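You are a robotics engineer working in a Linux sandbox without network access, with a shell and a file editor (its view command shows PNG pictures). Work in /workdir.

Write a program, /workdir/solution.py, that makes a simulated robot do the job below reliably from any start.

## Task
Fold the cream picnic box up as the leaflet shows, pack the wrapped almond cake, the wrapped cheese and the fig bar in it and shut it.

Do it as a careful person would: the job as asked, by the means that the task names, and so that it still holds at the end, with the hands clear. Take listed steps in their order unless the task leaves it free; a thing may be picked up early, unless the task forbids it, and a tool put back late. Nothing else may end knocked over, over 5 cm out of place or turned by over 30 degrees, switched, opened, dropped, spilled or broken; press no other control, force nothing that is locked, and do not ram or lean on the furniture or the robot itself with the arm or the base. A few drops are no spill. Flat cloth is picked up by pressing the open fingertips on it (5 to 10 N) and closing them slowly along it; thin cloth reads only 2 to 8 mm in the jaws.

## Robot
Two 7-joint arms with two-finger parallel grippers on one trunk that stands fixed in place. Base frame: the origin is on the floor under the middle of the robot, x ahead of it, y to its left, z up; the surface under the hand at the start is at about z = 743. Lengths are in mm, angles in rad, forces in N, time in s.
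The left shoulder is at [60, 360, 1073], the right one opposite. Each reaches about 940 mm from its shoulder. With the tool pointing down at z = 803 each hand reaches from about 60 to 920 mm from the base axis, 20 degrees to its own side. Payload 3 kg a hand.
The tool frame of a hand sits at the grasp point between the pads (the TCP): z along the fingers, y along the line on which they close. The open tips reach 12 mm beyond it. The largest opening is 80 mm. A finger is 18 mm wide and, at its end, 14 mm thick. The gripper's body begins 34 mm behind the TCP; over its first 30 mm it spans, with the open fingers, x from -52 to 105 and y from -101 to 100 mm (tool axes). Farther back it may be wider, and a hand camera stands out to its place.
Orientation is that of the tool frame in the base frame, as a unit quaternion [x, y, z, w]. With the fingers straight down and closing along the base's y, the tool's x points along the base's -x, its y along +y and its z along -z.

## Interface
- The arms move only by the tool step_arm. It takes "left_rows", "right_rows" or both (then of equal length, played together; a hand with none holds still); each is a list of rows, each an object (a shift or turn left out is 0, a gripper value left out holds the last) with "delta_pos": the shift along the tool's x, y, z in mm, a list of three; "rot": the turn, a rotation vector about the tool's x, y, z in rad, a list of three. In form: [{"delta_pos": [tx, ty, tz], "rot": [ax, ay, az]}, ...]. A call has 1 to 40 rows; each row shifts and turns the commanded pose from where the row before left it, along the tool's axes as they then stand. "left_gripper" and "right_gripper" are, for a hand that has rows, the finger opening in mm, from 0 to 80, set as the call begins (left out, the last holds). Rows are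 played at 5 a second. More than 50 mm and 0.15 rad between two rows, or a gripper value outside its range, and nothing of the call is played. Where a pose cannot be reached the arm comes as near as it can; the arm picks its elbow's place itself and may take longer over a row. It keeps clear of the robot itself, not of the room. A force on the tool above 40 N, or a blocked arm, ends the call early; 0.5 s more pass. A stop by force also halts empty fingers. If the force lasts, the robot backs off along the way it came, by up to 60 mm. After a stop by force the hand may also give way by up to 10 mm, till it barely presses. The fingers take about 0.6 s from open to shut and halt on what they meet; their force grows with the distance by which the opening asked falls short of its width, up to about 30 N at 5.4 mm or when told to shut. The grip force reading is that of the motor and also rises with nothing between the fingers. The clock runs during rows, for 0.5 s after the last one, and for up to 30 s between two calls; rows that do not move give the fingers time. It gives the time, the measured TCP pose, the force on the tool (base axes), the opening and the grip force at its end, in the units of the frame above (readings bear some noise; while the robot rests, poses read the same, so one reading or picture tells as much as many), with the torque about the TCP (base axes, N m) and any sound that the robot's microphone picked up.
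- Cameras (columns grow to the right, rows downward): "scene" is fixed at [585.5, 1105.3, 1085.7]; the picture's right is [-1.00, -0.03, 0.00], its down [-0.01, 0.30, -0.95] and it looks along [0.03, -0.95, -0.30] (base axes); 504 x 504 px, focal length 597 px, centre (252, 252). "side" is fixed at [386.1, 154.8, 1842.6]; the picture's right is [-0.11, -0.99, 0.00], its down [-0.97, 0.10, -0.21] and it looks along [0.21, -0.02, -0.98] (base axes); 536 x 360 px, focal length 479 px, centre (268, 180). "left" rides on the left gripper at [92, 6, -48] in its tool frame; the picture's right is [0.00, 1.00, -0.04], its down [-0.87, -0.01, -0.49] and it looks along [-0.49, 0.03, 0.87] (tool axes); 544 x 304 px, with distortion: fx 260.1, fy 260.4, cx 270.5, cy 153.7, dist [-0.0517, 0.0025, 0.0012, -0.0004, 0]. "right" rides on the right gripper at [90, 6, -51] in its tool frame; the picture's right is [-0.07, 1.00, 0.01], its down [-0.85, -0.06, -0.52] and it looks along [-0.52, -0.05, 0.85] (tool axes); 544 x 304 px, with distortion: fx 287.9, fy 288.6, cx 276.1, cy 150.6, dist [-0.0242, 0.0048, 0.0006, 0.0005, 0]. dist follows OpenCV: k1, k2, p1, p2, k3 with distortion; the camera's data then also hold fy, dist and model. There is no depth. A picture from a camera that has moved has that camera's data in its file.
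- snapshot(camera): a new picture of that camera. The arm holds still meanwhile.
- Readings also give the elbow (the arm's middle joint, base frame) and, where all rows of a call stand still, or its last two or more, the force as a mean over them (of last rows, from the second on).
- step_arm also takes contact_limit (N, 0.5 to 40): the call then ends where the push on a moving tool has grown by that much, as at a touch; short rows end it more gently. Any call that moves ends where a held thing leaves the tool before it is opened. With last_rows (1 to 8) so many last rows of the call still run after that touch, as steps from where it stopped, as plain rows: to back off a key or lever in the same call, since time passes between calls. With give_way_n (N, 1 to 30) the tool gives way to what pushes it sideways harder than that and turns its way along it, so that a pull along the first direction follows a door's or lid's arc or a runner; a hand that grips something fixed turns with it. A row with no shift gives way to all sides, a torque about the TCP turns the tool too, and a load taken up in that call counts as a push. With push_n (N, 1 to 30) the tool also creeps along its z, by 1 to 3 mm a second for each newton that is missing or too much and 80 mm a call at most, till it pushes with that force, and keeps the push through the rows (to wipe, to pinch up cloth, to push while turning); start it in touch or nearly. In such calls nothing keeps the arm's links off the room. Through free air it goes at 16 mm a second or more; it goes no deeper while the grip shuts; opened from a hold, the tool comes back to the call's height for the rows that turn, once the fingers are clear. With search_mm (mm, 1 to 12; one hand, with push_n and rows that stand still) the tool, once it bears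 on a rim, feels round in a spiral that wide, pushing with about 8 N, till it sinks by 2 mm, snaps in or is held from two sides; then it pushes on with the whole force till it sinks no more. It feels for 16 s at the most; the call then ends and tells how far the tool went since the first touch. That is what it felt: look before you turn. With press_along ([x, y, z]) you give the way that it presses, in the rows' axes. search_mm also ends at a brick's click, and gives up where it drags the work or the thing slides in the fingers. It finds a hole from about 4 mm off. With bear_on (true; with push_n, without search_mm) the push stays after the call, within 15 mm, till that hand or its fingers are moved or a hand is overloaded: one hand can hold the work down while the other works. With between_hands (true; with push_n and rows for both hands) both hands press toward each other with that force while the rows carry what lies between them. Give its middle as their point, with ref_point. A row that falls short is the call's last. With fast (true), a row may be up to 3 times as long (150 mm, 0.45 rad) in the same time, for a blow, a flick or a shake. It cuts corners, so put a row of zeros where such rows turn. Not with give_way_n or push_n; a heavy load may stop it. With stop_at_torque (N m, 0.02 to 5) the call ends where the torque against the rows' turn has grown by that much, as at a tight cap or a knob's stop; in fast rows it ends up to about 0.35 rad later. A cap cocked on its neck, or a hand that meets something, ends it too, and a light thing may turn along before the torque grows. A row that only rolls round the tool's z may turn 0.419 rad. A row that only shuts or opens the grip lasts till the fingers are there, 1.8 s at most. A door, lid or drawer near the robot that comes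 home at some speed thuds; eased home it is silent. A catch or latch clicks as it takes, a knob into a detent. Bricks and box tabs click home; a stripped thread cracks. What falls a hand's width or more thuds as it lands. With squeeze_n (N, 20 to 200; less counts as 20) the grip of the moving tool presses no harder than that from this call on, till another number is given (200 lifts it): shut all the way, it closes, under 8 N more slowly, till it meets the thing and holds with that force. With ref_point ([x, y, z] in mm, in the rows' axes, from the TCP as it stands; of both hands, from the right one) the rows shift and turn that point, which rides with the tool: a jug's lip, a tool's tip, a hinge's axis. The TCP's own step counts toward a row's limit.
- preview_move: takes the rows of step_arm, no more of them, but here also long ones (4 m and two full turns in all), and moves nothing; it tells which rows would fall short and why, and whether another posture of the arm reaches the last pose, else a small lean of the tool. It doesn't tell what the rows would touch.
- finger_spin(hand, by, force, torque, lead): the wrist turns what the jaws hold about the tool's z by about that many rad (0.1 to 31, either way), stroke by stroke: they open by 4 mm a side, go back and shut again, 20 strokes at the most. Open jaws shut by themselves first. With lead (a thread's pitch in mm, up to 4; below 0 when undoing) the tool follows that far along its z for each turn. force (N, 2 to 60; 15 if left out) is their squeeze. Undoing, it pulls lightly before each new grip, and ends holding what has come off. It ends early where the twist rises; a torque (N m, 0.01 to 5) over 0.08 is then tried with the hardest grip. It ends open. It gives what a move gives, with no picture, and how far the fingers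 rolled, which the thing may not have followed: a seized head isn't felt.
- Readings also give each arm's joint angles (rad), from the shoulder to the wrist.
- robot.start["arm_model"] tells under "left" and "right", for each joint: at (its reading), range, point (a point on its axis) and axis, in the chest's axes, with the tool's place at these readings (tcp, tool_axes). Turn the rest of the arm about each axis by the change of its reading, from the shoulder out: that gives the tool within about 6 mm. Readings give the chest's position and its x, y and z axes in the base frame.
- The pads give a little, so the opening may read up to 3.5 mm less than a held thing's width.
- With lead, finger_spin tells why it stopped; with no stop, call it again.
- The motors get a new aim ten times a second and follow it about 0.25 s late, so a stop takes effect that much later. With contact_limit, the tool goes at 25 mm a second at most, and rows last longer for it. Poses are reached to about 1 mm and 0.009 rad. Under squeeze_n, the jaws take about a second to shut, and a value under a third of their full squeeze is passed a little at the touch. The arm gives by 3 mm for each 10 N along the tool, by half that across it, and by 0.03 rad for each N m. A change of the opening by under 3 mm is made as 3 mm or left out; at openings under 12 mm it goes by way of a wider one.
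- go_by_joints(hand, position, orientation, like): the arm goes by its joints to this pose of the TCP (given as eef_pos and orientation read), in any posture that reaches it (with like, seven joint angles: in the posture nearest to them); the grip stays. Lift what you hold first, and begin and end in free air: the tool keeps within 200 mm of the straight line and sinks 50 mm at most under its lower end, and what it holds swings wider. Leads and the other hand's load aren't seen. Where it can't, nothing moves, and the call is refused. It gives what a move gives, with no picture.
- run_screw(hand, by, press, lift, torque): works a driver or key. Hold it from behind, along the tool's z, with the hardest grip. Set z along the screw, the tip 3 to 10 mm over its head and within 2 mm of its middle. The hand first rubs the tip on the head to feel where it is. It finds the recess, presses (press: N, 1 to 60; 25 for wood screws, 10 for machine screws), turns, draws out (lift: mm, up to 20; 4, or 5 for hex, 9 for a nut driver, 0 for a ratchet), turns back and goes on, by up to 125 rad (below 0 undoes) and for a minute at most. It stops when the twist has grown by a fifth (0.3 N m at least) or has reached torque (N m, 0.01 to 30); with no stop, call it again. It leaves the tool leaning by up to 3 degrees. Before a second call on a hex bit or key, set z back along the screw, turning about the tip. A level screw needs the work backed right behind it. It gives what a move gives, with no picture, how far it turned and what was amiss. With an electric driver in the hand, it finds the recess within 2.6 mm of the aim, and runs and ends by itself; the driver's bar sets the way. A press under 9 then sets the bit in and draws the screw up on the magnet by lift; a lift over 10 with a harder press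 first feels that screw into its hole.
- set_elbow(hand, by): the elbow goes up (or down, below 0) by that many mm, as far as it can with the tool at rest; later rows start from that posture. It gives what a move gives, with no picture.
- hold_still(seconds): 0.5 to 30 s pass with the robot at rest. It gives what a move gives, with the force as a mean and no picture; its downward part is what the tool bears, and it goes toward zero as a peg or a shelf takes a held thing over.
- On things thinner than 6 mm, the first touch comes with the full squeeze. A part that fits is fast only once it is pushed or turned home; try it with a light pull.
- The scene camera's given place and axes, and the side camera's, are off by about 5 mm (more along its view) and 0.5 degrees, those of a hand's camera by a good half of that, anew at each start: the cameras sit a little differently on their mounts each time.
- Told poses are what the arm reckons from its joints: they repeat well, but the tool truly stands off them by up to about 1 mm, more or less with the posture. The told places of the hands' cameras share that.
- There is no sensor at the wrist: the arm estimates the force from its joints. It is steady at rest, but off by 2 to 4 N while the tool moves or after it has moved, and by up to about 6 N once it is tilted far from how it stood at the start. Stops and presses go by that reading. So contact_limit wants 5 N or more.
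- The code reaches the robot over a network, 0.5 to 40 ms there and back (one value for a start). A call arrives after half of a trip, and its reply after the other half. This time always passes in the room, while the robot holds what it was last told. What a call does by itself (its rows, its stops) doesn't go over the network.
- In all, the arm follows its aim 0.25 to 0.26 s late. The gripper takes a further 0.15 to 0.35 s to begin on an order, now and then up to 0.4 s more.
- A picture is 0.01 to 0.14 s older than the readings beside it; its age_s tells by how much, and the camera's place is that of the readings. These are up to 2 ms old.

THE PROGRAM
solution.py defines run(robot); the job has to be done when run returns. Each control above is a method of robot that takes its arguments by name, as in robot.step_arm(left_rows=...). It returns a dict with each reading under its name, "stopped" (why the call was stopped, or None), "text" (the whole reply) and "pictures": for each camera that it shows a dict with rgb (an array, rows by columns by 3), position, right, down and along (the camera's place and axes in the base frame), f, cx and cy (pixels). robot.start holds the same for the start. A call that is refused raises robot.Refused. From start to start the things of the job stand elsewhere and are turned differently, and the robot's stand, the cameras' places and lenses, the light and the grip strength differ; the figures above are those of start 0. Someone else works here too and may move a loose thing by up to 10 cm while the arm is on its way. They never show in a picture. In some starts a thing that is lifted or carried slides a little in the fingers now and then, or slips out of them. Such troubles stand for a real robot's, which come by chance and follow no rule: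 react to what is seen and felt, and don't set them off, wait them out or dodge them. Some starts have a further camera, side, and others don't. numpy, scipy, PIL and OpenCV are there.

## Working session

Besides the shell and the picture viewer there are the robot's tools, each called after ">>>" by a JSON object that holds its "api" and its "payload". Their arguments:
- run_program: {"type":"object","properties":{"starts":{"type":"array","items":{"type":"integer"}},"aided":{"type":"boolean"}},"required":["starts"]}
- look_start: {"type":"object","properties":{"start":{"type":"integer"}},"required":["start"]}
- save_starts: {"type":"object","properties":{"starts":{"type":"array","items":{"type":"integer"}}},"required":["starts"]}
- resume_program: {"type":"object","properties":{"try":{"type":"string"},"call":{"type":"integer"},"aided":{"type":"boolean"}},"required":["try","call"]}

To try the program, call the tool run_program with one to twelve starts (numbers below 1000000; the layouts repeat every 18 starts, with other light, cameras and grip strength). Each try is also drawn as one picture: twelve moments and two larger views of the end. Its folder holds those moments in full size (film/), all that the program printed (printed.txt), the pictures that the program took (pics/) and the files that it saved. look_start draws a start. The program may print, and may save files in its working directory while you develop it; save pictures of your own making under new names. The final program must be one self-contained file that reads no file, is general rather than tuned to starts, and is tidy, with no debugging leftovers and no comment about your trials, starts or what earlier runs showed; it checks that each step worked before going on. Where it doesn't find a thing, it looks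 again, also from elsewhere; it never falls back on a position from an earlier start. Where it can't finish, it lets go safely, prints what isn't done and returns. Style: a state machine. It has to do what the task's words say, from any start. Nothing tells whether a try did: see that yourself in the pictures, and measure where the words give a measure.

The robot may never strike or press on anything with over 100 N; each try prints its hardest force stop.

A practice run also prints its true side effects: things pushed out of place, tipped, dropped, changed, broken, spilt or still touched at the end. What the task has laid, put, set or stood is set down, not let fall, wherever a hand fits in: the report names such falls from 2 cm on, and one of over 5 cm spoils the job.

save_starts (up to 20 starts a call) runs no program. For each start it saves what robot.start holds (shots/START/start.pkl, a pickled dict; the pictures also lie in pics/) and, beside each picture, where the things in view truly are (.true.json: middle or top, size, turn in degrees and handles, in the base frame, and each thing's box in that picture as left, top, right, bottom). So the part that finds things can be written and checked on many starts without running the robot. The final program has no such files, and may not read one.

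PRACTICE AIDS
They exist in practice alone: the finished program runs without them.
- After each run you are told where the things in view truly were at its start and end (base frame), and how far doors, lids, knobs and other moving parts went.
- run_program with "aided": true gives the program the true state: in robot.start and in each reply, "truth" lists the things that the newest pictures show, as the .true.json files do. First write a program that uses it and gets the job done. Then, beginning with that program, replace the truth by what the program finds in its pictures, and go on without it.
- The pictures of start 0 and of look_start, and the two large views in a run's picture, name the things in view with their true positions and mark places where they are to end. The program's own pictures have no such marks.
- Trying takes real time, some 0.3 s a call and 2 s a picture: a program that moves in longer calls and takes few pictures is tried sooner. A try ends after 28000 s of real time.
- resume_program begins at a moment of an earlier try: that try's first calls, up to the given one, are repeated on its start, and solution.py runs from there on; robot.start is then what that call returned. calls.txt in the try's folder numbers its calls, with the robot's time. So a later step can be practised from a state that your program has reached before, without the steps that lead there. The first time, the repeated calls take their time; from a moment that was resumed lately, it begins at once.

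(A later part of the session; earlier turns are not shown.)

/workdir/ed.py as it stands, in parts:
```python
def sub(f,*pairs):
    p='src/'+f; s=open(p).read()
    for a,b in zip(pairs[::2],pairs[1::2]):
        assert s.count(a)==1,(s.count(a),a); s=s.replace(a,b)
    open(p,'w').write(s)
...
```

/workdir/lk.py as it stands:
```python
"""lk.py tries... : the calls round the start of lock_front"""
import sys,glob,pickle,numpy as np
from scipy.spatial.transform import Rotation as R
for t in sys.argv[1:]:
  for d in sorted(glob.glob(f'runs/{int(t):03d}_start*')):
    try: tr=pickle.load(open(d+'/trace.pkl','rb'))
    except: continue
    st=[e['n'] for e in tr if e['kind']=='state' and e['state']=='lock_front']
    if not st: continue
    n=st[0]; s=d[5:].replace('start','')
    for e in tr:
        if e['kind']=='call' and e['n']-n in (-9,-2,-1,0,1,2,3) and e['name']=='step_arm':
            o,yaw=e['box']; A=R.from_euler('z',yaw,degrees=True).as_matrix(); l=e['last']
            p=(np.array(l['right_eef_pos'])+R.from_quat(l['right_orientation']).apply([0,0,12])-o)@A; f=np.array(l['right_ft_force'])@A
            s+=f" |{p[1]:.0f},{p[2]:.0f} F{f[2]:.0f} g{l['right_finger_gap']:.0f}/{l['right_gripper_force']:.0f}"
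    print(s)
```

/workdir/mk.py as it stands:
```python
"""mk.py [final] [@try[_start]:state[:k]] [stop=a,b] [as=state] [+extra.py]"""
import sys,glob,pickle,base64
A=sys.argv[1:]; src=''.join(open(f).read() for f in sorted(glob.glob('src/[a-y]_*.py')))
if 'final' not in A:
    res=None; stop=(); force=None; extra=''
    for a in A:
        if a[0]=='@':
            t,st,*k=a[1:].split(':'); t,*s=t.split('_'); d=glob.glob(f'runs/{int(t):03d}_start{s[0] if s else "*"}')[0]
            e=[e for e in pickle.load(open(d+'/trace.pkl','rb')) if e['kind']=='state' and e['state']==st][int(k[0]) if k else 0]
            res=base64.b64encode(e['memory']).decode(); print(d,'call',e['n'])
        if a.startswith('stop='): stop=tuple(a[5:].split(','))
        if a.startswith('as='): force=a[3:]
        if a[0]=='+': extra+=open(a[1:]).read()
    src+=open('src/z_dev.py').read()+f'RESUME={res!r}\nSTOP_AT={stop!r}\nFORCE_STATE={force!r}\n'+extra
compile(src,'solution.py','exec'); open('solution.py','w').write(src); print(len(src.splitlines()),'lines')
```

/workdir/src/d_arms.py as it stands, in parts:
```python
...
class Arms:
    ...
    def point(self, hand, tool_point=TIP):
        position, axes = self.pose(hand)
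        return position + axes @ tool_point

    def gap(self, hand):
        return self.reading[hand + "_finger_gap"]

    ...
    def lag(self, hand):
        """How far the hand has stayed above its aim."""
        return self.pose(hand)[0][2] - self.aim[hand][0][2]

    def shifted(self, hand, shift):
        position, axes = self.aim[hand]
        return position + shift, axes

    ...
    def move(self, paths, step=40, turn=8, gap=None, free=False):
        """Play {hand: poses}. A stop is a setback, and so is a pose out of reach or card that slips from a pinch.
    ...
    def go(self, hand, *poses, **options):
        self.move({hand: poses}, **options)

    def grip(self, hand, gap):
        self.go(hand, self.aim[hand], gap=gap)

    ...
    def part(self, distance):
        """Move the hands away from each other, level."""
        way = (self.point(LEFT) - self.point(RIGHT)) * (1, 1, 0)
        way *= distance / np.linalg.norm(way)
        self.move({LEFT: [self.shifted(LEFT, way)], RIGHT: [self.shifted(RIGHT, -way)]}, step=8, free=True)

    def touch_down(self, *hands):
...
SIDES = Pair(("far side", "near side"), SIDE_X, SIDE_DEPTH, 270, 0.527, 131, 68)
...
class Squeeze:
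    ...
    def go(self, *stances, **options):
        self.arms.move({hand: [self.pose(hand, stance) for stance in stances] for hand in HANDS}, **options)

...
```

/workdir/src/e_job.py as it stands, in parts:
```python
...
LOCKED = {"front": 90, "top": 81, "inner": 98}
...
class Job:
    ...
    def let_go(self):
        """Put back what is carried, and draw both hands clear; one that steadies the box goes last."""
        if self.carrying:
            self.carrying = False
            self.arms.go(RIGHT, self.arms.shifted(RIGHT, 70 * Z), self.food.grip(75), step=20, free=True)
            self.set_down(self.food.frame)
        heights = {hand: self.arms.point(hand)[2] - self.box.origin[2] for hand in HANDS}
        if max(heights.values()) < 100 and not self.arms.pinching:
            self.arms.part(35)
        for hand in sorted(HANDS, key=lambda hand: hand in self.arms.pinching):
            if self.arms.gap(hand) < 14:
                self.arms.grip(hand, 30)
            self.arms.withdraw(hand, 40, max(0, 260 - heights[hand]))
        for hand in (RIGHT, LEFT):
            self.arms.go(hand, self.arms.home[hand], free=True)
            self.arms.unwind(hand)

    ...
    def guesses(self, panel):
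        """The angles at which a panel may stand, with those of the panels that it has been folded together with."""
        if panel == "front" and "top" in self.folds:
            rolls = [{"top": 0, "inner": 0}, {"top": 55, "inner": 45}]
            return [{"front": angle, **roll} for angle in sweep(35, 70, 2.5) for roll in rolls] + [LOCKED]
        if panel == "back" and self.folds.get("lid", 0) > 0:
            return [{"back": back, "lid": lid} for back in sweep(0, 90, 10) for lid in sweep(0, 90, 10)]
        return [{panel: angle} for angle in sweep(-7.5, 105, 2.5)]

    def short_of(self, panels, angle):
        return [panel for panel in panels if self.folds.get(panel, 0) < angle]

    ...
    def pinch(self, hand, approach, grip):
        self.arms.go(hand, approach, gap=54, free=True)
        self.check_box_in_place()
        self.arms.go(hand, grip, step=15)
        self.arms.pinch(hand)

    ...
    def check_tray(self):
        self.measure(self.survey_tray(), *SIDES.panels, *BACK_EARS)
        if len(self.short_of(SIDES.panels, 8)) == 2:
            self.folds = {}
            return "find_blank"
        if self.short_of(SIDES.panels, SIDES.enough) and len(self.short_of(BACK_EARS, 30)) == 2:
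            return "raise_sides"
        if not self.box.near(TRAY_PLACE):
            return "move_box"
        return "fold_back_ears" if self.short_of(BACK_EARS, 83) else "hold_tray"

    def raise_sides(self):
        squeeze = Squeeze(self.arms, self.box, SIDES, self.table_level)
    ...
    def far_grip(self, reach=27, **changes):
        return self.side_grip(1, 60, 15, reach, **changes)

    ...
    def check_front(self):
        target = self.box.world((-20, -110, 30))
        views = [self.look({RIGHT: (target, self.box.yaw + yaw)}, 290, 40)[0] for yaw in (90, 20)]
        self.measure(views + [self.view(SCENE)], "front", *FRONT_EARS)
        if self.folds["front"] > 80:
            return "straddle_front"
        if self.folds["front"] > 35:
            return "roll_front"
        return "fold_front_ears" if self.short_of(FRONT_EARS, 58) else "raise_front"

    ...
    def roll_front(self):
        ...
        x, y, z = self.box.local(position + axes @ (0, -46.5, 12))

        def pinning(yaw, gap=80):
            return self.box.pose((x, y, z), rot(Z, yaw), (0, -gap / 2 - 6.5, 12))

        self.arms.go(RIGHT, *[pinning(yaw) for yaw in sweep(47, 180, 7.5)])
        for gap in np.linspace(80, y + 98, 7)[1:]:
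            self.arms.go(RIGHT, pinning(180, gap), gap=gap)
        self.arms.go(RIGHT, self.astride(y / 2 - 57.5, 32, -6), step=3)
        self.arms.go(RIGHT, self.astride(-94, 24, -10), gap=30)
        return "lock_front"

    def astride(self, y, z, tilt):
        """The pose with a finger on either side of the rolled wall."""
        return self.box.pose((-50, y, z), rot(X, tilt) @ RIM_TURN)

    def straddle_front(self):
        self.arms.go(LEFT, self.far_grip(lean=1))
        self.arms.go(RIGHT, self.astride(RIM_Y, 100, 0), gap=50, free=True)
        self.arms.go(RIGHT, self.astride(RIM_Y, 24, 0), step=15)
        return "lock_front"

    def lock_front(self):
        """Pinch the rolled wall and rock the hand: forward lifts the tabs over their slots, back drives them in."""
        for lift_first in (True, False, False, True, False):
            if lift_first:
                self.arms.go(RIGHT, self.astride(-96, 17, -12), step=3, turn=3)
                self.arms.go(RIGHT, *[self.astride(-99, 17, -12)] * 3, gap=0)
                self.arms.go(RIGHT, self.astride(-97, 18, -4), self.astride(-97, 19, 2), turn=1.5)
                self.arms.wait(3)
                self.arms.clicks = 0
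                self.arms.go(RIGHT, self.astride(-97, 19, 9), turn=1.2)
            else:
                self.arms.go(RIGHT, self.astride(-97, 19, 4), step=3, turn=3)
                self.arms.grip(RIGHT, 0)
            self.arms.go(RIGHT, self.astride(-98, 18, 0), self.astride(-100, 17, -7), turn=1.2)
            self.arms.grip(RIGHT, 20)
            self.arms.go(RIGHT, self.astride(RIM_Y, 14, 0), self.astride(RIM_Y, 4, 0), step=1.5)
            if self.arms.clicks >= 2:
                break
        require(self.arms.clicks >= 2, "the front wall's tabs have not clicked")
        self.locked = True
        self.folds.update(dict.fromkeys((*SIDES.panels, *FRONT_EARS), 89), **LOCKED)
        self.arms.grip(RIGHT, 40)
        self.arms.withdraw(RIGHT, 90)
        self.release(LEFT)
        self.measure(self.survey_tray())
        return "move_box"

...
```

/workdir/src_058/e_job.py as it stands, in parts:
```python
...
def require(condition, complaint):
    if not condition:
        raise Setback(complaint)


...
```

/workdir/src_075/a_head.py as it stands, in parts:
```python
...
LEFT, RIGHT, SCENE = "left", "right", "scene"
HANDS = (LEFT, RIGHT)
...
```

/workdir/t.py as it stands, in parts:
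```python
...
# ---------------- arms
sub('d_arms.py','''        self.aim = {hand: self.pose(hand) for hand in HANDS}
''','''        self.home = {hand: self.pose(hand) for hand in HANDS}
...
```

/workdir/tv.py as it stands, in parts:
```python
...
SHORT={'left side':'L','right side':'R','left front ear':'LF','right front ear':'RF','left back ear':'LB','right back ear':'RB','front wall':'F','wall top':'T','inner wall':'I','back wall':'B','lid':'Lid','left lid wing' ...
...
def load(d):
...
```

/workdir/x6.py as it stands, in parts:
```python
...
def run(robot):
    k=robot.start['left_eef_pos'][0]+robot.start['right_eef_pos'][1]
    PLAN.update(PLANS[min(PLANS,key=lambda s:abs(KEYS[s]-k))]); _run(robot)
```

```bash
cd /workdir && cat > e.py <<'E'
from ed import *
sub('e_job.py','''            if self.arms.gap(hand) < 14:
                self.arms.grip(hand, 30)
''','''            self.arms.go(hand, self.arms.aim[hand], gap=max(30, self.arms.gap(hand) + 16), free=True)
''')
sub('d_arms.py','''        """Move the hands away from each other, level."""
        way = (self.point(LEFT) - self.point(RIGHT)) * (1, 1, 0)
        way *= distance / np.linalg.norm(way)
        self.move({LEFT: [self.shifted(LEFT, way)], RIGHT: [self.shifted(RIGHT, -way)]}, step=8, free=True)
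''','''        """Raise the hands just enough not to scrape the table, and move them away from each other."""
        way = (self.point(LEFT) - self.point(RIGHT)) * (1, 1, 0)
        way *= distance / np.linalg.norm(way)
        self.move({hand: [self.shifted(hand, 4 * Z), self.shifted(hand, 6 * Z + sign * way)]
                   for hand, sign in zip(HANDS, (1, -1))}, step=4, free=True)
''')
sub('e_job.py','''for roll in rolls] + [LOCKED]''','''for roll in rolls]''')
sub('e_job.py','''            return "move_box"
        return "fold_back_ears" if''','''            return "move_box"
        if "top" in self.folds and not self.short_of(SIDES.panels, 84):
            return "straddle_front"
        return "fold_back_ears" if''')
sub('e_job.py','''        if self.folds["front"] > 80:
            return "straddle_front"
''','')
sub('e_job.py','''    def straddle_front(self):
        self.arms.go(LEFT, self.far_grip(lean=1))
''','''    def straddle_front(self):
        """Take hold again of a front wall that has stayed rolled over, and so keeps both sides upright."""
        self.folds.update(LOCKED)
        self.pinch(LEFT, self.far_grip(110, lean=1), self.far_grip(lean=1))
''')
sub('e_job.py','''        self.arms.go(RIGHT, self.astride(y / 2 - 57.5, 32, -6), step=3)
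        self.arms.go(RIGHT, self.astride(-94, 24, -10), gap=30)
''','''        self.arms.go(RIGHT, self.astride(y / 2 - 59, 31, 0), step=3)
        self.arms.go(RIGHT, self.astride(-94, 22, 0), gap=30)
''')
sub('e_job.py','''step=3, turn=3)
                self.arms.go(RIGHT, *[self.astride(-99, 17, -12)] * 3, gap=0)
''','''step=3, turn=3)
                require(self.arms.lag(RIGHT) < 7, "the fingers have caught on the rolled wall")
                self.arms.go(RIGHT, *[self.astride(-99, 17, -12)] * 3, gap=0)
''')
E
python3 e.py; python3 mk.py @76_9:roll_front stop=move_box
```

```text
runs/076_start9 call 111
1563 lines
```

>>> {"api": "resume_program", "payload": {"try": "076_start9", "call": 111, "aided": true}}

```text
start 9: the program ran to its end; ended at 276 s after 33 calls; force stops 0; side effects: none; picture: runs/077_start9/film.png
truly, at the start (base frame, mm): cream picnic box middle [612.0, 226.0, 740.0], turned -3.0 degrees; wrapped almond cake middle [647.0, -68.0, 759.0], turned -86.0 degrees; cream picnic box inside top [612.0, 228.0, 741.0], turned -3.0 degrees; wrapped cheese middle [621.0, -148.0, 759.0], turned 172.0 degrees; fig bar middle [568.0, -217.0, 758.0], turned -17.0 degrees; cream picnic box back wall middle [619.0, 353.0, 740.0], turned to -0.0 degrees (shut 90.0, open 0.0); cream picnic box left back ear middle [498.0, 360.0, 740.0], turned to 0.0 degrees (shut 90.0, open 0.0); cream picnic box left side middle [490.0, 233.0, 740.0], turned to 0.0 degrees (shut 90.0, open 0.0); cream picnic box right back ear middle [741.0, 346.0, 740.0], turned to 0.0 degrees (shut 90.0, open 0.0); cream picnic box lid middle [626.0, 475.0, 740.0], turned to 0.0 degrees (shut 90.0, open 0.0); cream picnic box right side middle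 [734.0, 219.0, 740.0], turned to 0.0 degrees (shut 90.0, open 0.0); cream picnic box left lid wing middle [515.0, 485.0, 740.0], turned to 0.0 degrees (shut 90.0, open 0.0); cream picnic box front wall middle [605.0, 99.0, 740.0], turned to -0.0 degrees (shut 90.0, open 0.0); cream picnic box right lid wing middle [739.0, 472.0, 740.0], turned to 0.0 degrees (shut 90.0, open 0.0); cream picnic box left front ear middle [483.0, 106.0, 740.0], turned to -0.0 degrees (shut 90.0, open 0.0); cream picnic box wall top middle [603.0, 70.0, 740.0], turned to -0.0 degrees (shut 90.0, open 0.0)
truly, at the end (base frame, mm): cream picnic box middle [494.0, 302.0, 740.0], turned 4.0 degrees; wrapped almond cake middle [647.0, -68.0, 759.0], turned -86.0 degrees; cream picnic box inside top [494.0, 304.0, 741.0], turned 4.0 degrees; wrapped cheese middle [621.0, -148.0, 759.0], turned 172.0 degrees; fig bar middle [568.0, -217.0, 758.0], turned -17.0 degrees; cream picnic box wall top middle [501.0, 204.0, 791.0], turned to 79.2 degrees (shut 90.0, open 0.0); cream picnic box front wall middle [501.0, 200.0, 765.0], turned to 89.5 degrees (shut 90.0, open 0.0); cream picnic box inner wall middle [500.0, 208.0, 767.0], turned to 99.8 degrees (shut 90.0, open 0.0); cream picnic box left back ear middle [419.0, 395.0, 766.0], turned to 91.7 degrees (shut 90.0, open 0.0); cream picnic box left front ear middle [433.0, 199.0, 766.0], turned to 89.6 degrees (shut 90.0, open 0.0); cream picnic box back wall middle [486.0, 429.0, 740.0], turned to -0.0 degrees (shut 90.0, open 0.0); cream picnic box lid middle [478.0, 551.0, 740.0], turned to 0.0 degrees (shut 90.0, open 0.0); cream picnic box right back ear middle [556.0, 402.0, 766.0], turned to 95.4 degrees (shut 90.0, open 0.0); cream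 picnic box right front ear middle [568.0, 208.0, 766.0], turned to 89.6 degrees (shut 90.0, open 0.0); cream picnic box left lid wing middle [366.0, 547.0, 740.0], turned to 0.2 degrees (shut 90.0, open 0.0); cream picnic box right lid wing middle [589.0, 562.0, 740.0], turned to 0.1 degrees (shut 90.0, open 0.0)
truly, parts that move: cream picnic box back wall turns from 90 (shut) to 0 (open) degrees: -0 at the start, -1 to 1.7 on the way, -0 at the end; cream picnic box left back ear turns from 90 (shut) to 0 (open) degrees: 0 at the start, 0 to 159.5 on the way, 91.7 at the end; cream picnic box left side turns from 90 (shut) to 0 (open) degrees: 0 at the start, 0 to 130.5 on the way, 88.8 at the end; cream picnic box right back ear turns from 90 (shut) to 0 (open) degrees: 0 at the start, -0.3 to 164.9 on the way, 95.4 at the end; cream picnic box lid turns from 90 (shut) to 0 (open) degrees: 0 at the start, 0 to 0 on the way, 0 at the end; cream picnic box right side turns from 90 (shut) to 0 (open) degrees: 0 at the start, 0 to 134.5 on the way, 88.7 at the end; cream picnic box left lid wing turns from 90 (shut) to 0 (open) degrees: 0 at the start, 0 to 0.2 on the way, 0.2 at the end; cream picnic box front wall turns from 90 (shut) to 0 (open) degrees: -0 at the start, -0 to 90.5 on the way, 89.5 at the end
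```

```bash
cd /workdir && python3 tv.py 77 roll_front lock_front | cut -c1-150
```

```text
112 roll_f:1140 L(96,60,29.2)F(1,-2,-0) R(-110,-182,135.7)F(0,0,1) R=89 LF=72 RF=86 LB=92 RB=96 F=46 T=1 I=1 box=494,302,738,4/0 cake=647,-68,759/-86/
113 roll_f:1142 R(-111,-181,52.1)F(-1,0,0) L=68 R=88
114 roll_f:1143 R(-115,-88,70.5)F(-1,-1,1) LF=88 RF=89 F=88 T=4 I=4 box=493,303,738,3/0
115 roll_f:1146 R(-86,-86,70.9)F(-4,-1,2) L=85 R=89 LF=90 RF=90 F=90 T=5 I=5 box=496,302,738,4/0
116 roll_f:1148 R(-80,-23,44.9)F(-4,-3,8) L=89 T=90 I=12 box=493,304,738,3/0
117 roll_f:1156 R(-50,-104,44.4)F(-1,-1,2) L=90 R=90 T=95 I=8 box=496,301,738,5/0
118 roll_f:1158 R(-50,-101,44.3)F(1,1,2)g73.3>73.3/0.3 F=88 I=10 box=496,301,738,4/0
119 roll_f:1158 R(-50,-99,43.8)F(-1,1,4)g66.7>67.0/0.3 LF=89 RF=89 F=87 T=96 I=11
120 roll_f:1158 R(-50,-95,43.9)F(-1,-1,3)g60.0>60.1/0.1 LF=91 RF=91 F=88 T=95
121 roll_f:1158 R(-50,-92,44.1)F(0,0,3)g53.3>53.1/0.0 LF=90 RF=90 box=496,302,738,4/0
122 roll_f:1158 R(-50,-88,44.3)F(0,0,5)g46.7>46.9/0.1 LF=89 RF=89 F=87 T=96
123 roll_f:1158 R(-50,-86,44.3)F(-2,-2,4)g40.0>40.9/3.2 LF=91 RF=92 F=89 T=95
124 roll_f:1159 R(-50,-88,34.4)F(0,0,8) T=97 I=25
125 roll_f:1160 R(-50,-93,25.5)F(0,3,5)g30.0>30.4/1.1 LF=90 RF=91 I=46 box=496,301,738,4/0
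126 lock_f:1179 R(-49,-96,20.4)F(2,1,7) RF=90 I=58
127 lock_f:1181 L(98,62,29.3)F(3,5,-4) R(-50,-100,20.6)F(-4,-6,9)g0.0>11.9/42.5 L=89 R=89 RB=95 F=90 T=70 I=110 box=496,304,738,4/0
128 lock_f:1182 R(-51,-99,20.1)F(-3,-3,5) L=88 T=65 I=115
129 lock_f:1183
130 lock_f:1185 R(-50,-99,20.3)F(-3,0,4) T=62 I=118 B=-1 box=496,303,739,4/1
131 lock_f:1189 R(-50,-101,19.3)F(-2,-3,7) L=89 T=80 I=101 B=0 box=496,303,738,4/0 heard: click, click
132 lock_f:1190 R(-50,-102,17.5)F(0,-2,0)g20.0>20.1/0.0 T=79 I=100 box=495,302,738,4/0
133 lock_f:1191 R(-50,-98,8.2)F(-4,-1,9) box=494,302,738,4/0
134 lock_f:1197 R(-50,-98,8.4)F(-1,0,0)g40.0>40.3/0.1
135 lock_f:1198 R(-50,-100,94.6)F(0,0,2)
136 releas:907 L(97,60,29.0)F(1,-1,-1)g40.0>39.9/0.0
137 releas:908 L(98,70,127.6)F(2,-1,1)
138 look:847 L(-16,185,190.7)F(1,1,0)g80.0>79.9/0.0 R(-19,-188,196.0)F(-1,-1,-0)g80.0>79.9/0.0
139 look:849
140 view:837
142 view:837
```

```bash
cd /workdir; python3 - <<'E'
s=open('x6.py').read()
a=s.index('PLANS='); b=s.index('PLAN={}')
s=s[:a]+'''PLANS={0:dict(lock_front=0),1:dict(lock_front=2),2:dict(lock_front=1),3:dict(place_food=1),4:dict(lock_front=4),5:dict(shut_lid=14),8:{},9:{},10:{},11:{},12:{},15:{},16:{},17:{},13:{},7:{}}
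'''+s[b:]
open('x7.py','w').write(s)
print([(n,n%18) for n in range(7200,7218)])
import pickle
for a,b in ((0,18),(3,21),(8,26)):
    for s in (a,b):
        d=pickle.load(open(f'shots/{s}/start.pkl','rb')); print(s,d['left_eef_pos'][0]+d['right_eef_pos'][1])
E
python3 mk.py +x7.py
```

```text
[(7200, 0), (7201, 1), (7202, 2), (7203, 3), (7204, 4), (7205, 5), (7206, 6), (7207, 7), (7208, 8), (7209, 9), (7210, 10), (7211, 11), (7212, 12), (7213, 13), (7214, 14), (7215, 15), (7216, 16), (7217, 17)]
0 324.4
18 341.0
3 344.29999999999995
21 388.4
8 182.09999999999997
26 285.5
1597 lines
```

>>> {"api": "run_program", "payload": {"starts": [7200,7201,7202,7203,7204,7205]}}

```text
start 7200: the program ran to its end; ended at 871 s after 547 calls; force stops 0; side effects: none; picture: runs/078_start7200/film.png
truly, at the start (base frame, mm): cream picnic box middle [586.0, 234.0, 744.0], turned 11.0 degrees; wrapped almond cake middle [550.0, -222.0, 764.0], turned -33.0 degrees; cream picnic box inside top [586.0, 236.0, 746.0], turned 11.0 degrees; wrapped cheese middle [589.0, -129.0, 763.0], turned -19.0 degrees; fig bar middle [636.0, -75.0, 762.0], turned -31.0 degrees; cream picnic box back wall middle [562.0, 359.0, 744.0], turned to -0.0 degrees (shut 90.0, open 0.0); cream picnic box left back ear middle [442.0, 335.0, 744.0], turned to 0.0 degrees (shut 90.0, open 0.0); cream picnic box right back ear middle [682.0, 382.0, 744.0], turned to 0.0 degrees (shut 90.0, open 0.0); picnic serving board middle [594.0, -148.0, 748.0], turned 143.0 degrees; cream picnic box lid middle [538.0, 479.0, 744.0], turned to 0.0 degrees (shut 90.0, open 0.0); cream picnic box left side middle [466.0, 210.0, 744.0], turned to 0.0 degrees (shut 90.0, open 0.0); cream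 picnic box right side middle [706.0, 257.0, 744.0], turned to 0.0 degrees (shut 90.0, open 0.0); cream picnic box left lid wing middle [428.0, 460.0, 744.0], turned to 0.0 degrees (shut 90.0, open 0.0); cream picnic box right lid wing middle [648.0, 503.0, 744.0], turned to 0.0 degrees (shut 90.0, open 0.0); cream picnic box front wall middle [611.0, 109.0, 744.0], turned to -0.0 degrees (shut 90.0, open 0.0); cream picnic box inner wall middle [622.0, 53.0, 744.0], turned to 0.0 degrees (shut 90.0, open 0.0)
truly, at the end (base frame, mm): cream picnic box middle [578.0, 146.0, 744.0], turned 32.0 degrees; wrapped almond cake middle [533.0, 154.0, 756.0], turned 122.0 degrees; cream picnic box inside top [577.0, 148.0, 746.0], turned 32.0 degrees; wrapped cheese middle [595.0, 191.0, 755.0], turned 122.0 degrees; fig bar middle [620.0, 117.0, 754.0], turned 32.0 degrees; cream picnic box wall top middle [630.0, 63.0, 796.0], turned to 79.8 degrees (shut 90.0, open 0.0); cream picnic box front wall middle [632.0, 60.0, 770.0], turned to 89.5 degrees (shut 90.0, open 0.0); cream picnic box inner wall middle [628.0, 66.0, 772.0], turned to 99.3 degrees (shut 90.0, open 0.0); cream picnic box lid flap middle [626.0, 70.0, 772.0], turned to 86.7 degrees (shut 90.0, open 0.0); cream picnic box back wall middle [523.0, 233.0, 770.0], turned to 87.6 degrees (shut 90.0, open 0.0); cream picnic box left front ear middle [573.0, 27.0, 770.0], turned to 89.6 degrees (shut 90.0, open 0.0); cream picnic box right front ear middle [687.0, 99.0, 770.0], turned to 89.6 degrees (shut 90.0, open 0.0); cream picnic box left back ear middle [468.0, 193.0, 770.0], turned to 89.7 degrees (shut 90.0, open 0.0); cream picnic box lid middle [574.0, 152.0, 794.0], turned to 93.0 degrees (shut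 90.0, open 0.0); picnic serving board middle [594.0, -148.0, 748.0], turned 143.0 degrees; cream picnic box right lid wing middle [653.0, 198.0, 774.0], turned to 90.2 degrees (shut 90.0, open 0.0)
truly, parts that move: cream picnic box back wall turns from 90 (shut) to 0 (open) degrees: -0 at the start, -1.4 to 90.6 on the way, 87.6 at the end; cream picnic box left back ear turns from 90 (shut) to 0 (open) degrees: 0 at the start, 0 to 161.6 on the way, 89.7 at the end; cream picnic box right back ear turns from 90 (shut) to 0 (open) degrees: 0 at the start, 0 to 159.3 on the way, 89.7 at the end; cream picnic box lid turns from 90 (shut) to 0 (open) degrees: 0 at the start, -5.2 to 93 on the way, 93 at the end; cream picnic box left side turns from 90 (shut) to 0 (open) degrees: 0 at the start, 0 to 133.9 on the way, 89.4 at the end; cream picnic box right side turns from 90 (shut) to 0 (open) degrees: 0 at the start, 0 to 133.5 on the way, 89.4 at the end; cream picnic box left lid wing turns from 90 (shut) to 0 (open) degrees: 0 at the start, 0 to 156.4 on the way, 89.9 at the end; cream picnic box right lid wing turns from 90 (shut) to 0 (open) degrees: 0 at the start, 0 to 156.8 on the way, 90.2 at the end
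The cheese has been moved.

start 7201: the program ran to its end; ended at 880 s after 555 calls; force stops 0; side effects: none; picture: runs/078_start7201/film.png
truly, at the start (base frame, mm): cream picnic box middle [617.0, 280.0, 751.0], turned 8.0 degrees; wrapped almond cake middle [674.0, -123.0, 771.0], turned 47.0 degrees; cream picnic box inside top [617.0, 282.0, 752.0], turned 8.0 degrees; wrapped cheese middle [594.0, -99.0, 770.0], turned -101.0 degrees; fig bar middle [744.0, -165.0, 770.0], turned -103.0 degrees; cream picnic box back wall middle [600.0, 406.0, 751.0], turned to -0.0 degrees (shut 90.0, open 0.0); picnic serving board middle [667.0, -130.0, 755.0], turned 74.0 degrees; cream picnic box right side middle [738.0, 296.0, 751.0], turned to 0.0 degrees (shut 90.0, open 0.0); cream picnic box left side middle [496.0, 264.0, 751.0], turned to 0.0 degrees (shut 90.0, open 0.0); cream picnic box right back ear middle [721.0, 422.0, 751.0], turned to 0.0 degrees (shut 90.0, open 0.0); cream picnic box left back ear middle [479.0, 389.0, 751.0], turned to 0.0 degrees (shut 90.0, open 0.0); cream picnic box front wall middle [634.0, 154.0, 751.0], turned to -0.0 degrees (shut 90.0, open 0.0); cream picnic box lid middle [584.0, 527.0, 751.0], turned to 0.0 degrees (shut 90.0, open 0.0); cream picnic box wall top middle [638.0, 125.0, 751.0], turned to -0.0 degrees (shut 90.0, open 0.0); cream picnic box right front ear middle [755.0, 170.0, 751.0], turned to -0.0 degrees (shut 90.0, open 0.0); cream picnic box left front ear middle [513.0, 137.0, 751.0], turned to -0.0 degrees (shut 90.0, open 0.0)
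truly, at the end (base frame, mm): cream picnic box middle [577.0, 148.0, 751.0], turned 33.0 degrees; wrapped almond cake middle [531.0, 155.0, 763.0], turned 123.0 degrees; cream picnic box inside top [576.0, 149.0, 752.0], turned 33.0 degrees; wrapped cheese middle [592.0, 194.0, 762.0], turned -57.0 degrees; fig bar middle [621.0, 119.0, 762.0], turned -147.0 degrees; cream picnic box wall top middle [630.0, 66.0, 803.0], turned to 78.8 degrees (shut 90.0, open 0.0); cream picnic box front wall middle [632.0, 63.0, 777.0], turned to 89.6 degrees (shut 90.0, open 0.0); cream picnic box inner wall middle [628.0, 69.0, 778.0], turned to 100.3 degrees (shut 90.0, open 0.0); cream picnic box lid flap middle [626.0, 72.0, 779.0], turned to 86.8 degrees (shut 90.0, open 0.0); cream picnic box left front ear middle [574.0, 29.0, 777.0], turned to 89.6 degrees (shut 90.0, open 0.0); cream picnic box back wall middle [520.0, 234.0, 777.0], turned to 87.6 degrees (shut 90.0, open 0.0); cream picnic box right front ear middle [687.0, 102.0, 777.0], turned to 89.6 degrees (shut 90.0, open 0.0); picnic serving board middle [667.0, -130.0, 755.0], turned 74.0 degrees; cream picnic box right back ear middle [580.0, 268.0, 777.0], turned to 89.7 degrees (shut 90.0, open 0.0); cream picnic box lid middle [573.0, 154.0, 801.0], turned to 93.0 degrees (shut 90.0, open 0.0); cream picnic box left lid wing middle [497.0, 101.0, 781.0], turned to 89.1 degrees (shut 90.0, open 0.0)
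truly, parts that move: cream picnic box back wall turns from 90 (shut) to 0 (open) degrees: -0 at the start, -0.9 to 90.5 on the way, 87.6 at the end; cream picnic box right side turns from 90 (shut) to 0 (open) degrees: 0 at the start, 0 to 134.1 on the way, 89.3 at the end; cream picnic box left side turns from 90 (shut) to 0 (open) degrees: 0 at the start, 0 to 133.4 on the way, 89.3 at the end; cream picnic box right back ear turns from 90 (shut) to 0 (open) degrees: 0 at the start, 0 to 163.7 on the way, 89.7 at the end; cream picnic box left back ear turns from 90 (shut) to 0 (open) degrees: 0 at the start, 0 to 160.6 on the way, 89.7 at the end; cream picnic box front wall turns from 90 (shut) to 0 (open) degrees: -0 at the start, -0 to 90.5 on the way, 89.6 at the end; cream picnic box lid turns from 90 (shut) to 0 (open) degrees: 0 at the start, -5.6 to 93 on the way, 93 at the end; cream picnic box wall top turns from 90 (shut) to 0 (open) degrees: -0 at the start, -0 to 97.7 on the way, 78.8 at the end

start 7202: the program ran to its end; ended at 836 s after 531 calls; force stops 0; side effects: none; picture: runs/078_start7202/film.png
truly, at the start (base frame, mm): cream picnic box middle [593.0, 171.0, 748.0], turned 9.0 degrees; wrapped almond cake middle [553.0, -179.0, 767.0], turned 14.0 degrees; cream picnic box inside top [592.0, 172.0, 749.0], turned 9.0 degrees; wrapped cheese middle [643.0, -174.0, 767.0], turned -87.0 degrees; fig bar middle [727.0, -145.0, 765.0], turned 78.0 degrees; cream picnic box back wall middle [572.0, 296.0, 748.0], turned to -0.0 degrees (shut 90.0, open 0.0); cream picnic box left back ear middle [452.0, 276.0, 748.0], turned to 0.0 degrees (shut 90.0, open 0.0); cream picnic box left side middle [472.0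, 151.0, 748.0], turned to 0.0 degrees (shut 90.0, open 0.0); cream picnic box lid middle [553.0, 417.0, 748.0], turned to 0.0 degrees (shut 90.0, open 0.0); cream picnic box left lid wing middle [441.0, 402.0, 748.0], turned to 0.0 degrees (shut 90.0, open 0.0); cream picnic box right back ear middle [693.0, 315.0, 748.0], turned to 0.0 degrees (shut 90.0, open 0.0); picnic serving board middle [638.0, -172.0, 752.0], turned 95.0 degrees; cream picnic box right side middle [713.0, 190.0, 748.0], turned to 0.0 degrees (shut 90.0, open 0.0); cream picnic box front wall middle [613.0, 45.0, 748.0], turned to -0.0 degrees (shut 90.0, open 0.0); cream picnic box right lid wing middle [663.0, 438.0, 748.0], turned to 0.0 degrees (shut 90.0, open 0.0); cream picnic box left front ear middle [493.0, 25.0, 748.0], turned to -0.0 degrees (shut 90.0, open 0.0)
truly, at the end (base frame, mm): cream picnic box middle [576.0, 144.0, 748.0], turned 32.0 degrees; wrapped almond cake middle [533.0, 149.0, 759.0], turned 122.0 degrees; cream picnic box inside top [575.0, 145.0, 749.0], turned 32.0 degrees; wrapped cheese middle [592.0, 190.0, 759.0], turned -58.0 degrees; fig bar middle [619.0, 113.0, 757.0], turned 32.0 degrees; cream picnic box wall top middle [628.0, 60.0, 799.0], turned to 79.2 degrees (shut 90.0, open 0.0); cream picnic box front wall middle [630.0, 58.0, 773.0], turned to 89.5 degrees (shut 90.0, open 0.0); cream picnic box inner wall middle [626.0, 64.0, 775.0], turned to 99.9 degrees (shut 90.0, open 0.0); cream picnic box lid flap middle [624.0, 67.0, 776.0], turned to 86.8 degrees (shut 90.0, open 0.0); cream picnic box back wall middle [521.0, 231.0, 773.0], turned to 87.6 degrees (shut 90.0, open 0.0); cream picnic box right front ear middle [685.0, 96.0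, 774.0], turned to 89.6 degrees (shut 90.0, open 0.0); cream picnic box right back ear middle [582.0, 263.0, 774.0], turned to 89.5 degrees (shut 90.0, open 0.0); cream picnic box left front ear middle [571.0, 25.0, 774.0], turned to 89.6 degrees (shut 90.0, open 0.0); cream picnic box left back ear middle [466.0, 191.0, 774.0], turned to 89.7 degrees (shut 90.0, open 0.0); cream picnic box lid middle [572.0, 150.0, 798.0], turned to 93.0 degrees (shut 90.0, open 0.0); picnic serving board middle [638.0, -172.0, 752.0], turned 95.0 degrees
truly, parts that move: cream picnic box back wall turns from 90 (shut) to 0 (open) degrees: -0 at the start, -1 to 90.6 on the way, 87.6 at the end; cream picnic box left back ear turns from 90 (shut) to 0 (open) degrees: 0 at the start, 0 to 161.2 on the way, 89.7 at the end; cream picnic box left side turns from 90 (shut) to 0 (open) degrees: 0 at the start, 0 to 131 on the way, 89.3 at the end; cream picnic box lid turns from 90 (shut) to 0 (open) degrees: 0 at the start, -5.5 to 93 on the way, 93 at the end; cream picnic box left lid wing turns from 90 (shut) to 0 (open) degrees: 0 at the start, 0 to 157 on the way, 90.2 at the end; cream picnic box right back ear turns from 90 (shut) to 0 (open) degrees: 0 at the start, -0.3 to 163.8 on the way, 89.5 at the end; cream picnic box right side turns from 90 (shut) to 0 (open) degrees: 0 at the start, 0 to 134.5 on the way, 89.3 at the end; cream picnic box front wall turns from 90 (shut) to 0 (open) degrees: -0 at the start, -0 to 90.6 on the way, 89.5 at the end

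start 7203: the program ran to its end; ended at 831 s after 535 calls; force stops 0; side effects: none; picture: runs/078_start7203/film.png
truly, at the start (base frame, mm): cream picnic box middle [482.0, 212.0, 741.0], turned 6.0 degrees; wrapped almond cake middle [440.0, -116.0, 760.0], turned -125.0 degrees; cream picnic box inside top [482.0, 214.0, 742.0], turned 6.0 degrees; wrapped cheese middle [520.0, -169.0, 758.0], turned -46.0 degrees; fig bar middle [561.0, -233.0, 757.0], turned -134.0 degrees; cream picnic box right back ear middle [591.0, 351.0, 741.0], turned to 0.0 degrees (shut 90.0, open 0.0); picnic box leaflet middle [819.0, 354.0, 872.0], turned -70.0 degrees; cream picnic box right lid wing middle [568.0, 475.0, 741.0], turned to 0.0 degrees (shut 90.0, open 0.0); cream picnic box right side middle [603.0, 225.0, 741.0], turned to 0.0 degrees (shut 90.0, open 0.0); cream picnic box back wall middle [469.0, 339.0, 741.0], turned to -0.0 degrees (shut 90.0, open 0.0); cream picnic box lid middle [457.0, 460.0, 741.0], turned to 0.0 degrees (shut 90.0, open 0.0); picnic serving board middle [510.0, -172.0, 744.0], turned 50.0 degrees; cream picnic box left back ear middle [348.0, 326.0, 741.0], turned to 0.0 degrees (shut 90.0, open 0.0); cream picnic box right front ear middle [616.0, 98.0, 741.0], turned to -0.0 degrees (shut 90.0, open 0.0); cream picnic box lid flap middle [445.0, 577.0, 741.0], turned to 0.0 degrees (shut 90.0, open 0.0); cream picnic box left lid wing middle [345.0, 453.0, 741.0], turned to 0.0 degrees (shut 90.0, open 0.0)
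truly, at the end (base frame, mm): cream picnic box middle [576.0, 144.0, 741.0], turned 32.0 degrees; wrapped almond cake middle [530.0, 152.0, 753.0], turned -58.0 degrees; cream picnic box inside top [575.0, 146.0, 742.0], turned 32.0 degrees; wrapped cheese middle [591.0, 190.0, 751.0], turned 122.0 degrees; fig bar middle [619.0, 113.0, 750.0], turned -148.0 degrees; cream picnic box wall top middle [629.0, 61.0, 792.0], turned to 80.3 degrees (shut 90.0, open 0.0); cream picnic box back wall middle [522.0, 231.0, 766.0], turned to 87.6 degrees (shut 90.0, open 0.0); cream picnic box front wall middle [630.0, 58.0, 766.0], turned to 89.5 degrees (shut 90.0, open 0.0); cream picnic box left back ear middle [466.0, 191.0, 766.0], turned to 89.7 degrees (shut 90.0, open 0.0); cream picnic box inner wall middle [626.0, 64.0, 768.0], turned to 98.7 degrees (shut 90.0, open 0.0); cream picnic box lid flap middle [624.0, 68.0, 769.0], turned to 86.8 degrees (shut 90.0, open 0.0); cream picnic box right front ear middle [686.0, 97.0, 766.0], turned to 89.6 degrees (shut 90.0, open 0.0); cream picnic box left front ear middle [571.0, 25.0, 766.0], turned to 89.6 degrees (shut 90.0, open 0.0); cream picnic box lid middle [572.0, 150.0, 791.0], turned to 93.0 degrees (shut 90.0, open 0.0); cream picnic box left lid wing middle [496.0, 99.0, 770.0], turned to 90.5 degrees (shut 90.0, open 0.0); cream picnic box left side middle [494.0, 93.0, 766.0], turned to 89.3 degrees (shut 90.0, open 0.0)
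truly, parts that move: cream picnic box right back ear turns from 90 (shut) to 0 (open) degrees: 0 at the start, -0.2 to 162.1 on the way, 89.6 at the end; cream picnic box right lid wing turns from 90 (shut) to 0 (open) degrees: 0 at the start, 0 to 155.2 on the way, 89.1 at the end; cream picnic box right side turns from 90 (shut) to 0 (open) degrees: 0 at the start, 0 to 134.3 on the way, 89.3 at the end; cream picnic box back wall turns from 90 (shut) to 0 (open) degrees: -0 at the start, -1.2 to 90.5 on the way, 87.6 at the end; cream picnic box lid turns from 90 (shut) to 0 (open) degrees: 0 at the start, -4.7 to 93 on the way, 93 at the end; cream picnic box left back ear turns from 90 (shut) to 0 (open) degrees: 0 at the start, 0 to 159 on the way, 89.7 at the end; cream picnic box right front ear turns from 90 (shut) to 0 (open) degrees: -0 at the start, -0.3 to 130.1 on the way, 89.6 at the end; cream picnic box lid flap turns from 90 (shut) to 0 (open) degrees: 0 at the start, -3.6 to 105.8 on the way, 86.8 at the end

start 7204: the program ran to its end; ended at 855 s after 535 calls; force stops 0; side effects: none; picture: runs/078_start7204/film.png
truly, at the start (base frame, mm): cream picnic box middle [516.0, 189.0, 735.0], turned 22.0 degrees; wrapped almond cake middle [623.0, -272.0, 755.0], turned 115.0 degrees; cream picnic box inside top [515.0, 191.0, 737.0], turned 22.0 degrees; wrapped cheese middle [594.0, -185.0, 754.0], turned 20.0 degrees; fig bar middle [540.0, -117.0, 754.0], turned 28.0 degrees; cream picnic box back wall middle [467.0, 307.0, 735.0], turned to -0.0 degrees (shut 90.0, open 0.0); cream picnic box left side middle [403.0, 143.0, 735.0], turned to 0.0 degrees (shut 90.0, open 0.0); cream picnic box left back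 ear middle [355.0, 261.0, 735.0], turned to 0.0 degrees (shut 90.0, open 0.0); cream picnic box right side middle [629.0, 236.0, 735.0], turned to 0.0 degrees (shut 90.0, open 0.0); picnic serving board middle [586.0, -198.0, 739.0], turned -153.0 degrees; cream picnic box right back ear middle [581.0, 353.0, 735.0], turned to 0.0 degrees (shut 90.0, open 0.0); cream picnic box lid middle [421.0, 420.0, 735.0], turned to 0.0 degrees (shut 90.0, open 0.0); cream picnic box front wall middle [564.0, 72.0, 735.0], turned to -0.0 degrees (shut 90.0, open 0.0); cream picnic box left lid wing middle [316.0, 381.0, 735.0], turned to 0.0 degrees (shut 90.0, open 0.0); cream picnic box left front ear middle [451.0, 25.0, 735.0], turned to -0.0 degrees (shut 90.0, open 0.0); cream picnic box wall top middle [575.0, 45.0, 735.0], turned to -0.0 degrees (shut 90.0, open 0.0)
truly, at the end (base frame, mm): cream picnic box middle [579.0, 150.0, 735.0], turned 33.0 degrees; wrapped almond cake middle [534.0, 157.0, 747.0], turned 123.0 degrees; cream picnic box inside top [578.0, 151.0, 737.0], turned 33.0 degrees; wrapped cheese middle [595.0, 195.0, 746.0], turned 123.0 degrees; fig bar middle [625.0, 121.0, 746.0], turned 33.0 degrees; cream picnic box wall top middle [633.0, 67.0, 787.0], turned to 79.2 degrees (shut 90.0, open 0.0); cream picnic box back wall middle [523.0, 236.0, 761.0], turned to 87.5 degrees (shut 90.0, open 0.0); cream picnic box front wall middle [635.0, 65.0, 761.0], turned to 89.5 degrees (shut 90.0, open 0.0); cream picnic box inner wall middle [631.0, 71.0, 762.0], turned to 99.9 degrees (shut 90.0, open 0.0); cream picnic box lid flap middle [629.0, 74.0, 764.0], turned to 87.0 degrees (shut 90.0, open 0.0); cream picnic box right back ear middle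 [583.0, 270.0, 761.0], turned to 89.5 degrees (shut 90.0, open 0.0); cream picnic box right front ear middle [690.0, 104.0, 761.0], turned to 89.6 degrees (shut 90.0, open 0.0); cream picnic box left front ear middle [577.0, 31.0, 761.0], turned to 89.6 degrees (shut 90.0, open 0.0); cream picnic box left back ear middle [468.0, 195.0, 761.0], turned to 89.6 degrees (shut 90.0, open 0.0); cream picnic box lid middle [575.0, 156.0, 786.0], turned to 92.8 degrees (shut 90.0, open 0.0); cream picnic box right lid wing middle [654.0, 203.0, 765.0], turned to 91.3 degrees (shut 90.0, open 0.0)
truly, parts that move: cream picnic box back wall turns from 90 (shut) to 0 (open) degrees: -0 at the start, -1.1 to 90.5 on the way, 87.5 at the end; cream picnic box left side turns from 90 (shut) to 0 (open) degrees: 0 at the start, 0 to 133.4 on the way, 89.3 at the end; cream picnic box left back ear turns from 90 (shut) to 0 (open) degrees: 0 at the start, 0 to 160.7 on the way, 89.6 at the end; cream picnic box right side turns from 90 (shut) to 0 (open) degrees: 0 at the start, 0 to 135.1 on the way, 89.3 at the end; cream picnic box right back ear turns from 90 (shut) to 0 (open) degrees: 0 at the start, -1.1 to 162.1 on the way, 89.5 at the end; cream picnic box lid turns from 90 (shut) to 0 (open) degrees: 0 at the start, -5.4 to 92.8 on the way, 92.8 at the end; cream picnic box front wall turns from 90 (shut) to 0 (open) degrees: -0 at the start, -0.1 to 91.4 on the way, 89.5 at the end; cream picnic box left lid wing turns from 90 (shut) to 0 (open) degrees: 0 at the start, -0.1 to 153.1 on the way, 88.5 at the end

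start 7205: the program ran to its end; ended at 970 s after 616 calls; force stops 0; side effects: none; picture: runs/078_start7205/film.png
truly, at the start (base frame, mm): cream picnic box middle [572.0, 84.0, 740.0], turned 5.0 degrees; wrapped almond cake middle [694.0, -378.0, 759.0], turned 104.0 degrees; cream picnic box inside top [572.0, 85.0, 741.0], turned 5.0 degrees; wrapped cheese middle [599.0, -372.0, 758.0], turned -83.0 degrees; fig bar middle [537.0, -355.0, 758.0], turned 90.0 degrees; cream picnic box left side middle [450.0, 73.0, 740.0], turned to 0.0 degrees (shut 90.0, open 0.0); cream picnic box left front ear middle [462.0, -54.0, 740.0], turned to -0.0 degrees (shut 90.0, open 0.0); cream picnic box left back ear middle [439.0, 199.0, 740.0], turned to 0.0 degrees (shut 90.0, open 0.0); cream picnic box front wall middle [583.0, -43.0, 740.0], turned to -0.0 degrees (shut 90.0, open 0.0); cream picnic box back wall middle [561.0, 210.0, 740.0], turned to -0.0 degrees (shut 90.0, open 0.0); cream picnic box wall top middle [586.0, -72.0, 740.0], turned to -0.0 degrees (shut 90.0, open 0.0); cream picnic box inner wall middle [588.0, -100.0, 740.0], turned to 0.0 degrees (shut 90.0, open 0.0); cream picnic box right side middle [694.0, 94.0, 740.0], turned to 0.0 degrees (shut 90.0, open 0.0); picnic serving board middle [618.0, -367.0, 744.0], turned -88.0 degrees; cream picnic box right front ear middle [705.0, -33.0, 740.0], turned to -0.0 degrees (shut 90.0, open 0.0); cream picnic box right back ear middle [682.0, 220.0, 740.0], turned to 0.0 degrees (shut 90.0, open 0.0)
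truly, at the end (base frame, mm): cream picnic box middle [576.0, 145.0, 740.0], turned 33.0 degrees; wrapped almond cake middle [531.0, 152.0, 752.0], turned 123.0 degrees; cream picnic box inside top [575.0, 146.0, 741.0], turned 33.0 degrees; wrapped cheese middle [591.0, 192.0, 750.0], turned -57.0 degrees; fig bar middle [621.0, 116.0, 750.0], turned 33.0 degrees; cream picnic box wall top middle [630.0, 62.0, 792.0], turned to 79.5 degrees (shut 90.0, open 0.0); cream picnic box front wall middle [632.0, 59.0, 766.0], turned to 89.5 degrees (shut 90.0, open 0.0); cream picnic box inner wall middle [628.0, 65.0, 767.0], turned to 99.6 degrees (shut 90.0, open 0.0); cream picnic box lid flap middle [625.0, 69.0, 767.0], turned to 86.6 degrees (shut 90.0, open 0.0); cream picnic box back wall middle [521.0, 231.0, 766.0], turned to 87.6 degrees (shut 90.0, open 0.0); cream picnic box left front ear middle [573.0, 26.0, 766.0], turned to 89.6 degrees (shut 90.0, open 0.0); cream picnic box right back ear middle [580.0, 265.0, 766.0], turned to 89.7 degrees (shut 90.0, open 0.0); cream picnic box right front ear middle [686.0, 99.0, 766.0], turned to 89.6 degrees (shut 90.0, open 0.0); cream picnic box left back ear middle [466.0, 190.0, 766.0], turned to 89.7 degrees (shut 90.0, open 0.0); cream picnic box lid middle [573.0, 151.0, 790.0], turned to 93.2 degrees (shut 90.0, open 0.0); cream picnic box right lid wing middle [652.0, 198.0, 769.0], turned to 89.3 degrees (shut 90.0, open 0.0)
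truly, parts that move: cream picnic box left side turns from 90 (shut) to 0 (open) degrees: 0 at the start, 0 to 133.1 on the way, 89.4 at the end; cream picnic box left front ear turns from 90 (shut) to 0 (open) degrees: -0 at the start, -0.2 to 129.5 on the way, 89.6 at the end; cream picnic box left back ear turns from 90 (shut) to 0 (open) degrees: 0 at the start, 0 to 162.4 on the way, 89.7 at the end; cream picnic box front wall turns from 90 (shut) to 0 (open) degrees: -0 at the start, -0.9 to 90.9 on the way, 89.5 at the end; cream picnic box back wall turns from 90 (shut) to 0 (open) degrees: -0 at the start, -1.3 to 90.6 on the way, 87.6 at the end; cream picnic box wall top turns from 90 (shut) to 0 (open) degrees: -0 at the start, -0 to 97.8 on the way, 79.5 at the end; cream picnic box inner wall turns from 90 (shut) to 0 (open) degrees: 0 at the start, 0 to 112.8 on the way, 99.6 at the end; cream picnic box right side turns from 90 (shut) to 0 (open) degrees: 0 at the start, 0 to 134.2 on the way, 89.4 at the end
The fig bar has been moved.
shut_lid: INJECTED
```

```bash
cd /workdir && cat > ev.sh <<'E'
python3 tv.py $1 -q | sed -E 's/\[[0-9]+ SHORT[^]]*\] //g; s/\[[0-9]+ STOP[^]]*held thing[^]]*\] //g; s/@[0-9]+//g; s/\|(check_[a-z]*|find_food|pick_food) //g; s/ \(the readings[^>]*//g' | cut -c1-900
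E
sh ev.sh 78; python3 lk.py 78
```

```text
078_start7200 |find_blank |crease_sides |raise_sides |fold_back_ears |hold_tray |fold_front_ears |raise_front |roll_front |lock_front [129 heard: click, click] |move_box |fold_back |crease_wings |raise_wings |place_food <<The cheese has been moved.>> |place_food |place_food |shut_lid END 
078_start7201 |find_blank |crease_sides F31 |raise_sides |fold_back_ears |hold_tray |fold_front_ears |raise_front |roll_front |lock_front [129 heard: click, click] |move_box |fold_back |crease_wings |raise_wings |place_food |place_food |place_food |shut_lid END 
078_start7202 |find_blank |crease_sides |raise_sides |fold_back_ears |hold_tray |fold_front_ears |raise_front |roll_front |lock_front [131 heard: click, click] |move_box |fold_back |crease_wings |raise_wings |place_food |place_food |place_food |shut_lid END 
078_start7203 |find_blank |crease_sides |raise_sides |fold_back_ears |hold_tray |fold_front_ears |raise_front |roll_front |lock_front [132 heard: click, click] |move_box |fold_back |crease_wings |raise_wings |place_food |place_food |place_food |shut_lid END 
078_start7204 |find_blank |crease_sides |raise_sides |fold_back_ears |hold_tray |fold_front_ears |raise_front |roll_front |lock_front [130 heard: click, click] |move_box |fold_back |crease_wings |raise_wings |place_food |place_food |place_food |shut_lid END 
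078_start7205 |find_blank |crease_sides |raise_sides |fold_back_ears |hold_tray |fold_front_ears |raise_front |roll_front |lock_front [129 heard: click, click] |move_box |fold_back |crease_wings |raise_wings |place_food |place_food <<The fig bar has been moved.>> |place_food |shut_lid <<shut_lid: INJECTED>> |recover |shut_lid END 
078_7200 |-22,45 F8 g80/0 |-85,43 F4 g41/3 |-87,34 F7 g40/0 |-92,25 F6 g31/1 |-95,19 F6 g30/2 |-100,19 F7 g12/29 |-99,18 F2 g9/21
078_7201 |-22,45 F4 g80/0 |-85,44 F1 g41/3 |-87,34 F4 g40/0 |-93,24 F3 g30/1 |-96,20 F3 g30/2 |-99,20 F11 g16/23 |-98,19 F1 g9/25
078_7202 |-22,45 F8 g80/0 |-85,44 F4 g41/3 |-87,34 F6 g40/0 |-93,25 F4 g31/1 |-96,19 F4 g30/0 |-100,19 F7 g12/35 |-98,19 F2 g9/35
078_7203 |-23,45 F8 g80/0 |-85,43 F3 g41/3 |-88,34 F7 g40/0 |-93,25 F6 g30/1 |-95,19 F6 g30/2 |-99,20 F14 g15/20 |-98,18 F2 g9/21
078_7204 |-22,45 F6 g80/0 |-85,44 F3 g41/3 |-87,35 F5 g40/0 |-93,25 F4 g30/1 |-95,19 F4 g30/1 |-100,20 F7 g12/36 |-98,19 F0 g9/27
078_7205 |-23,45 F7 g80/0 |-85,44 F3 g41/3 |-88,34 F5 g40/1 |-93,25 F4 g30/1 |-96,18 F1 g30/1 |-100,19 F8 g12/38 |-99,19 F0 g9/27
```

```bash
cd /workdir; cp -r src src_078; python3 mk.py +x7.py stop=fold_back
```

```text
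1597 lines
```

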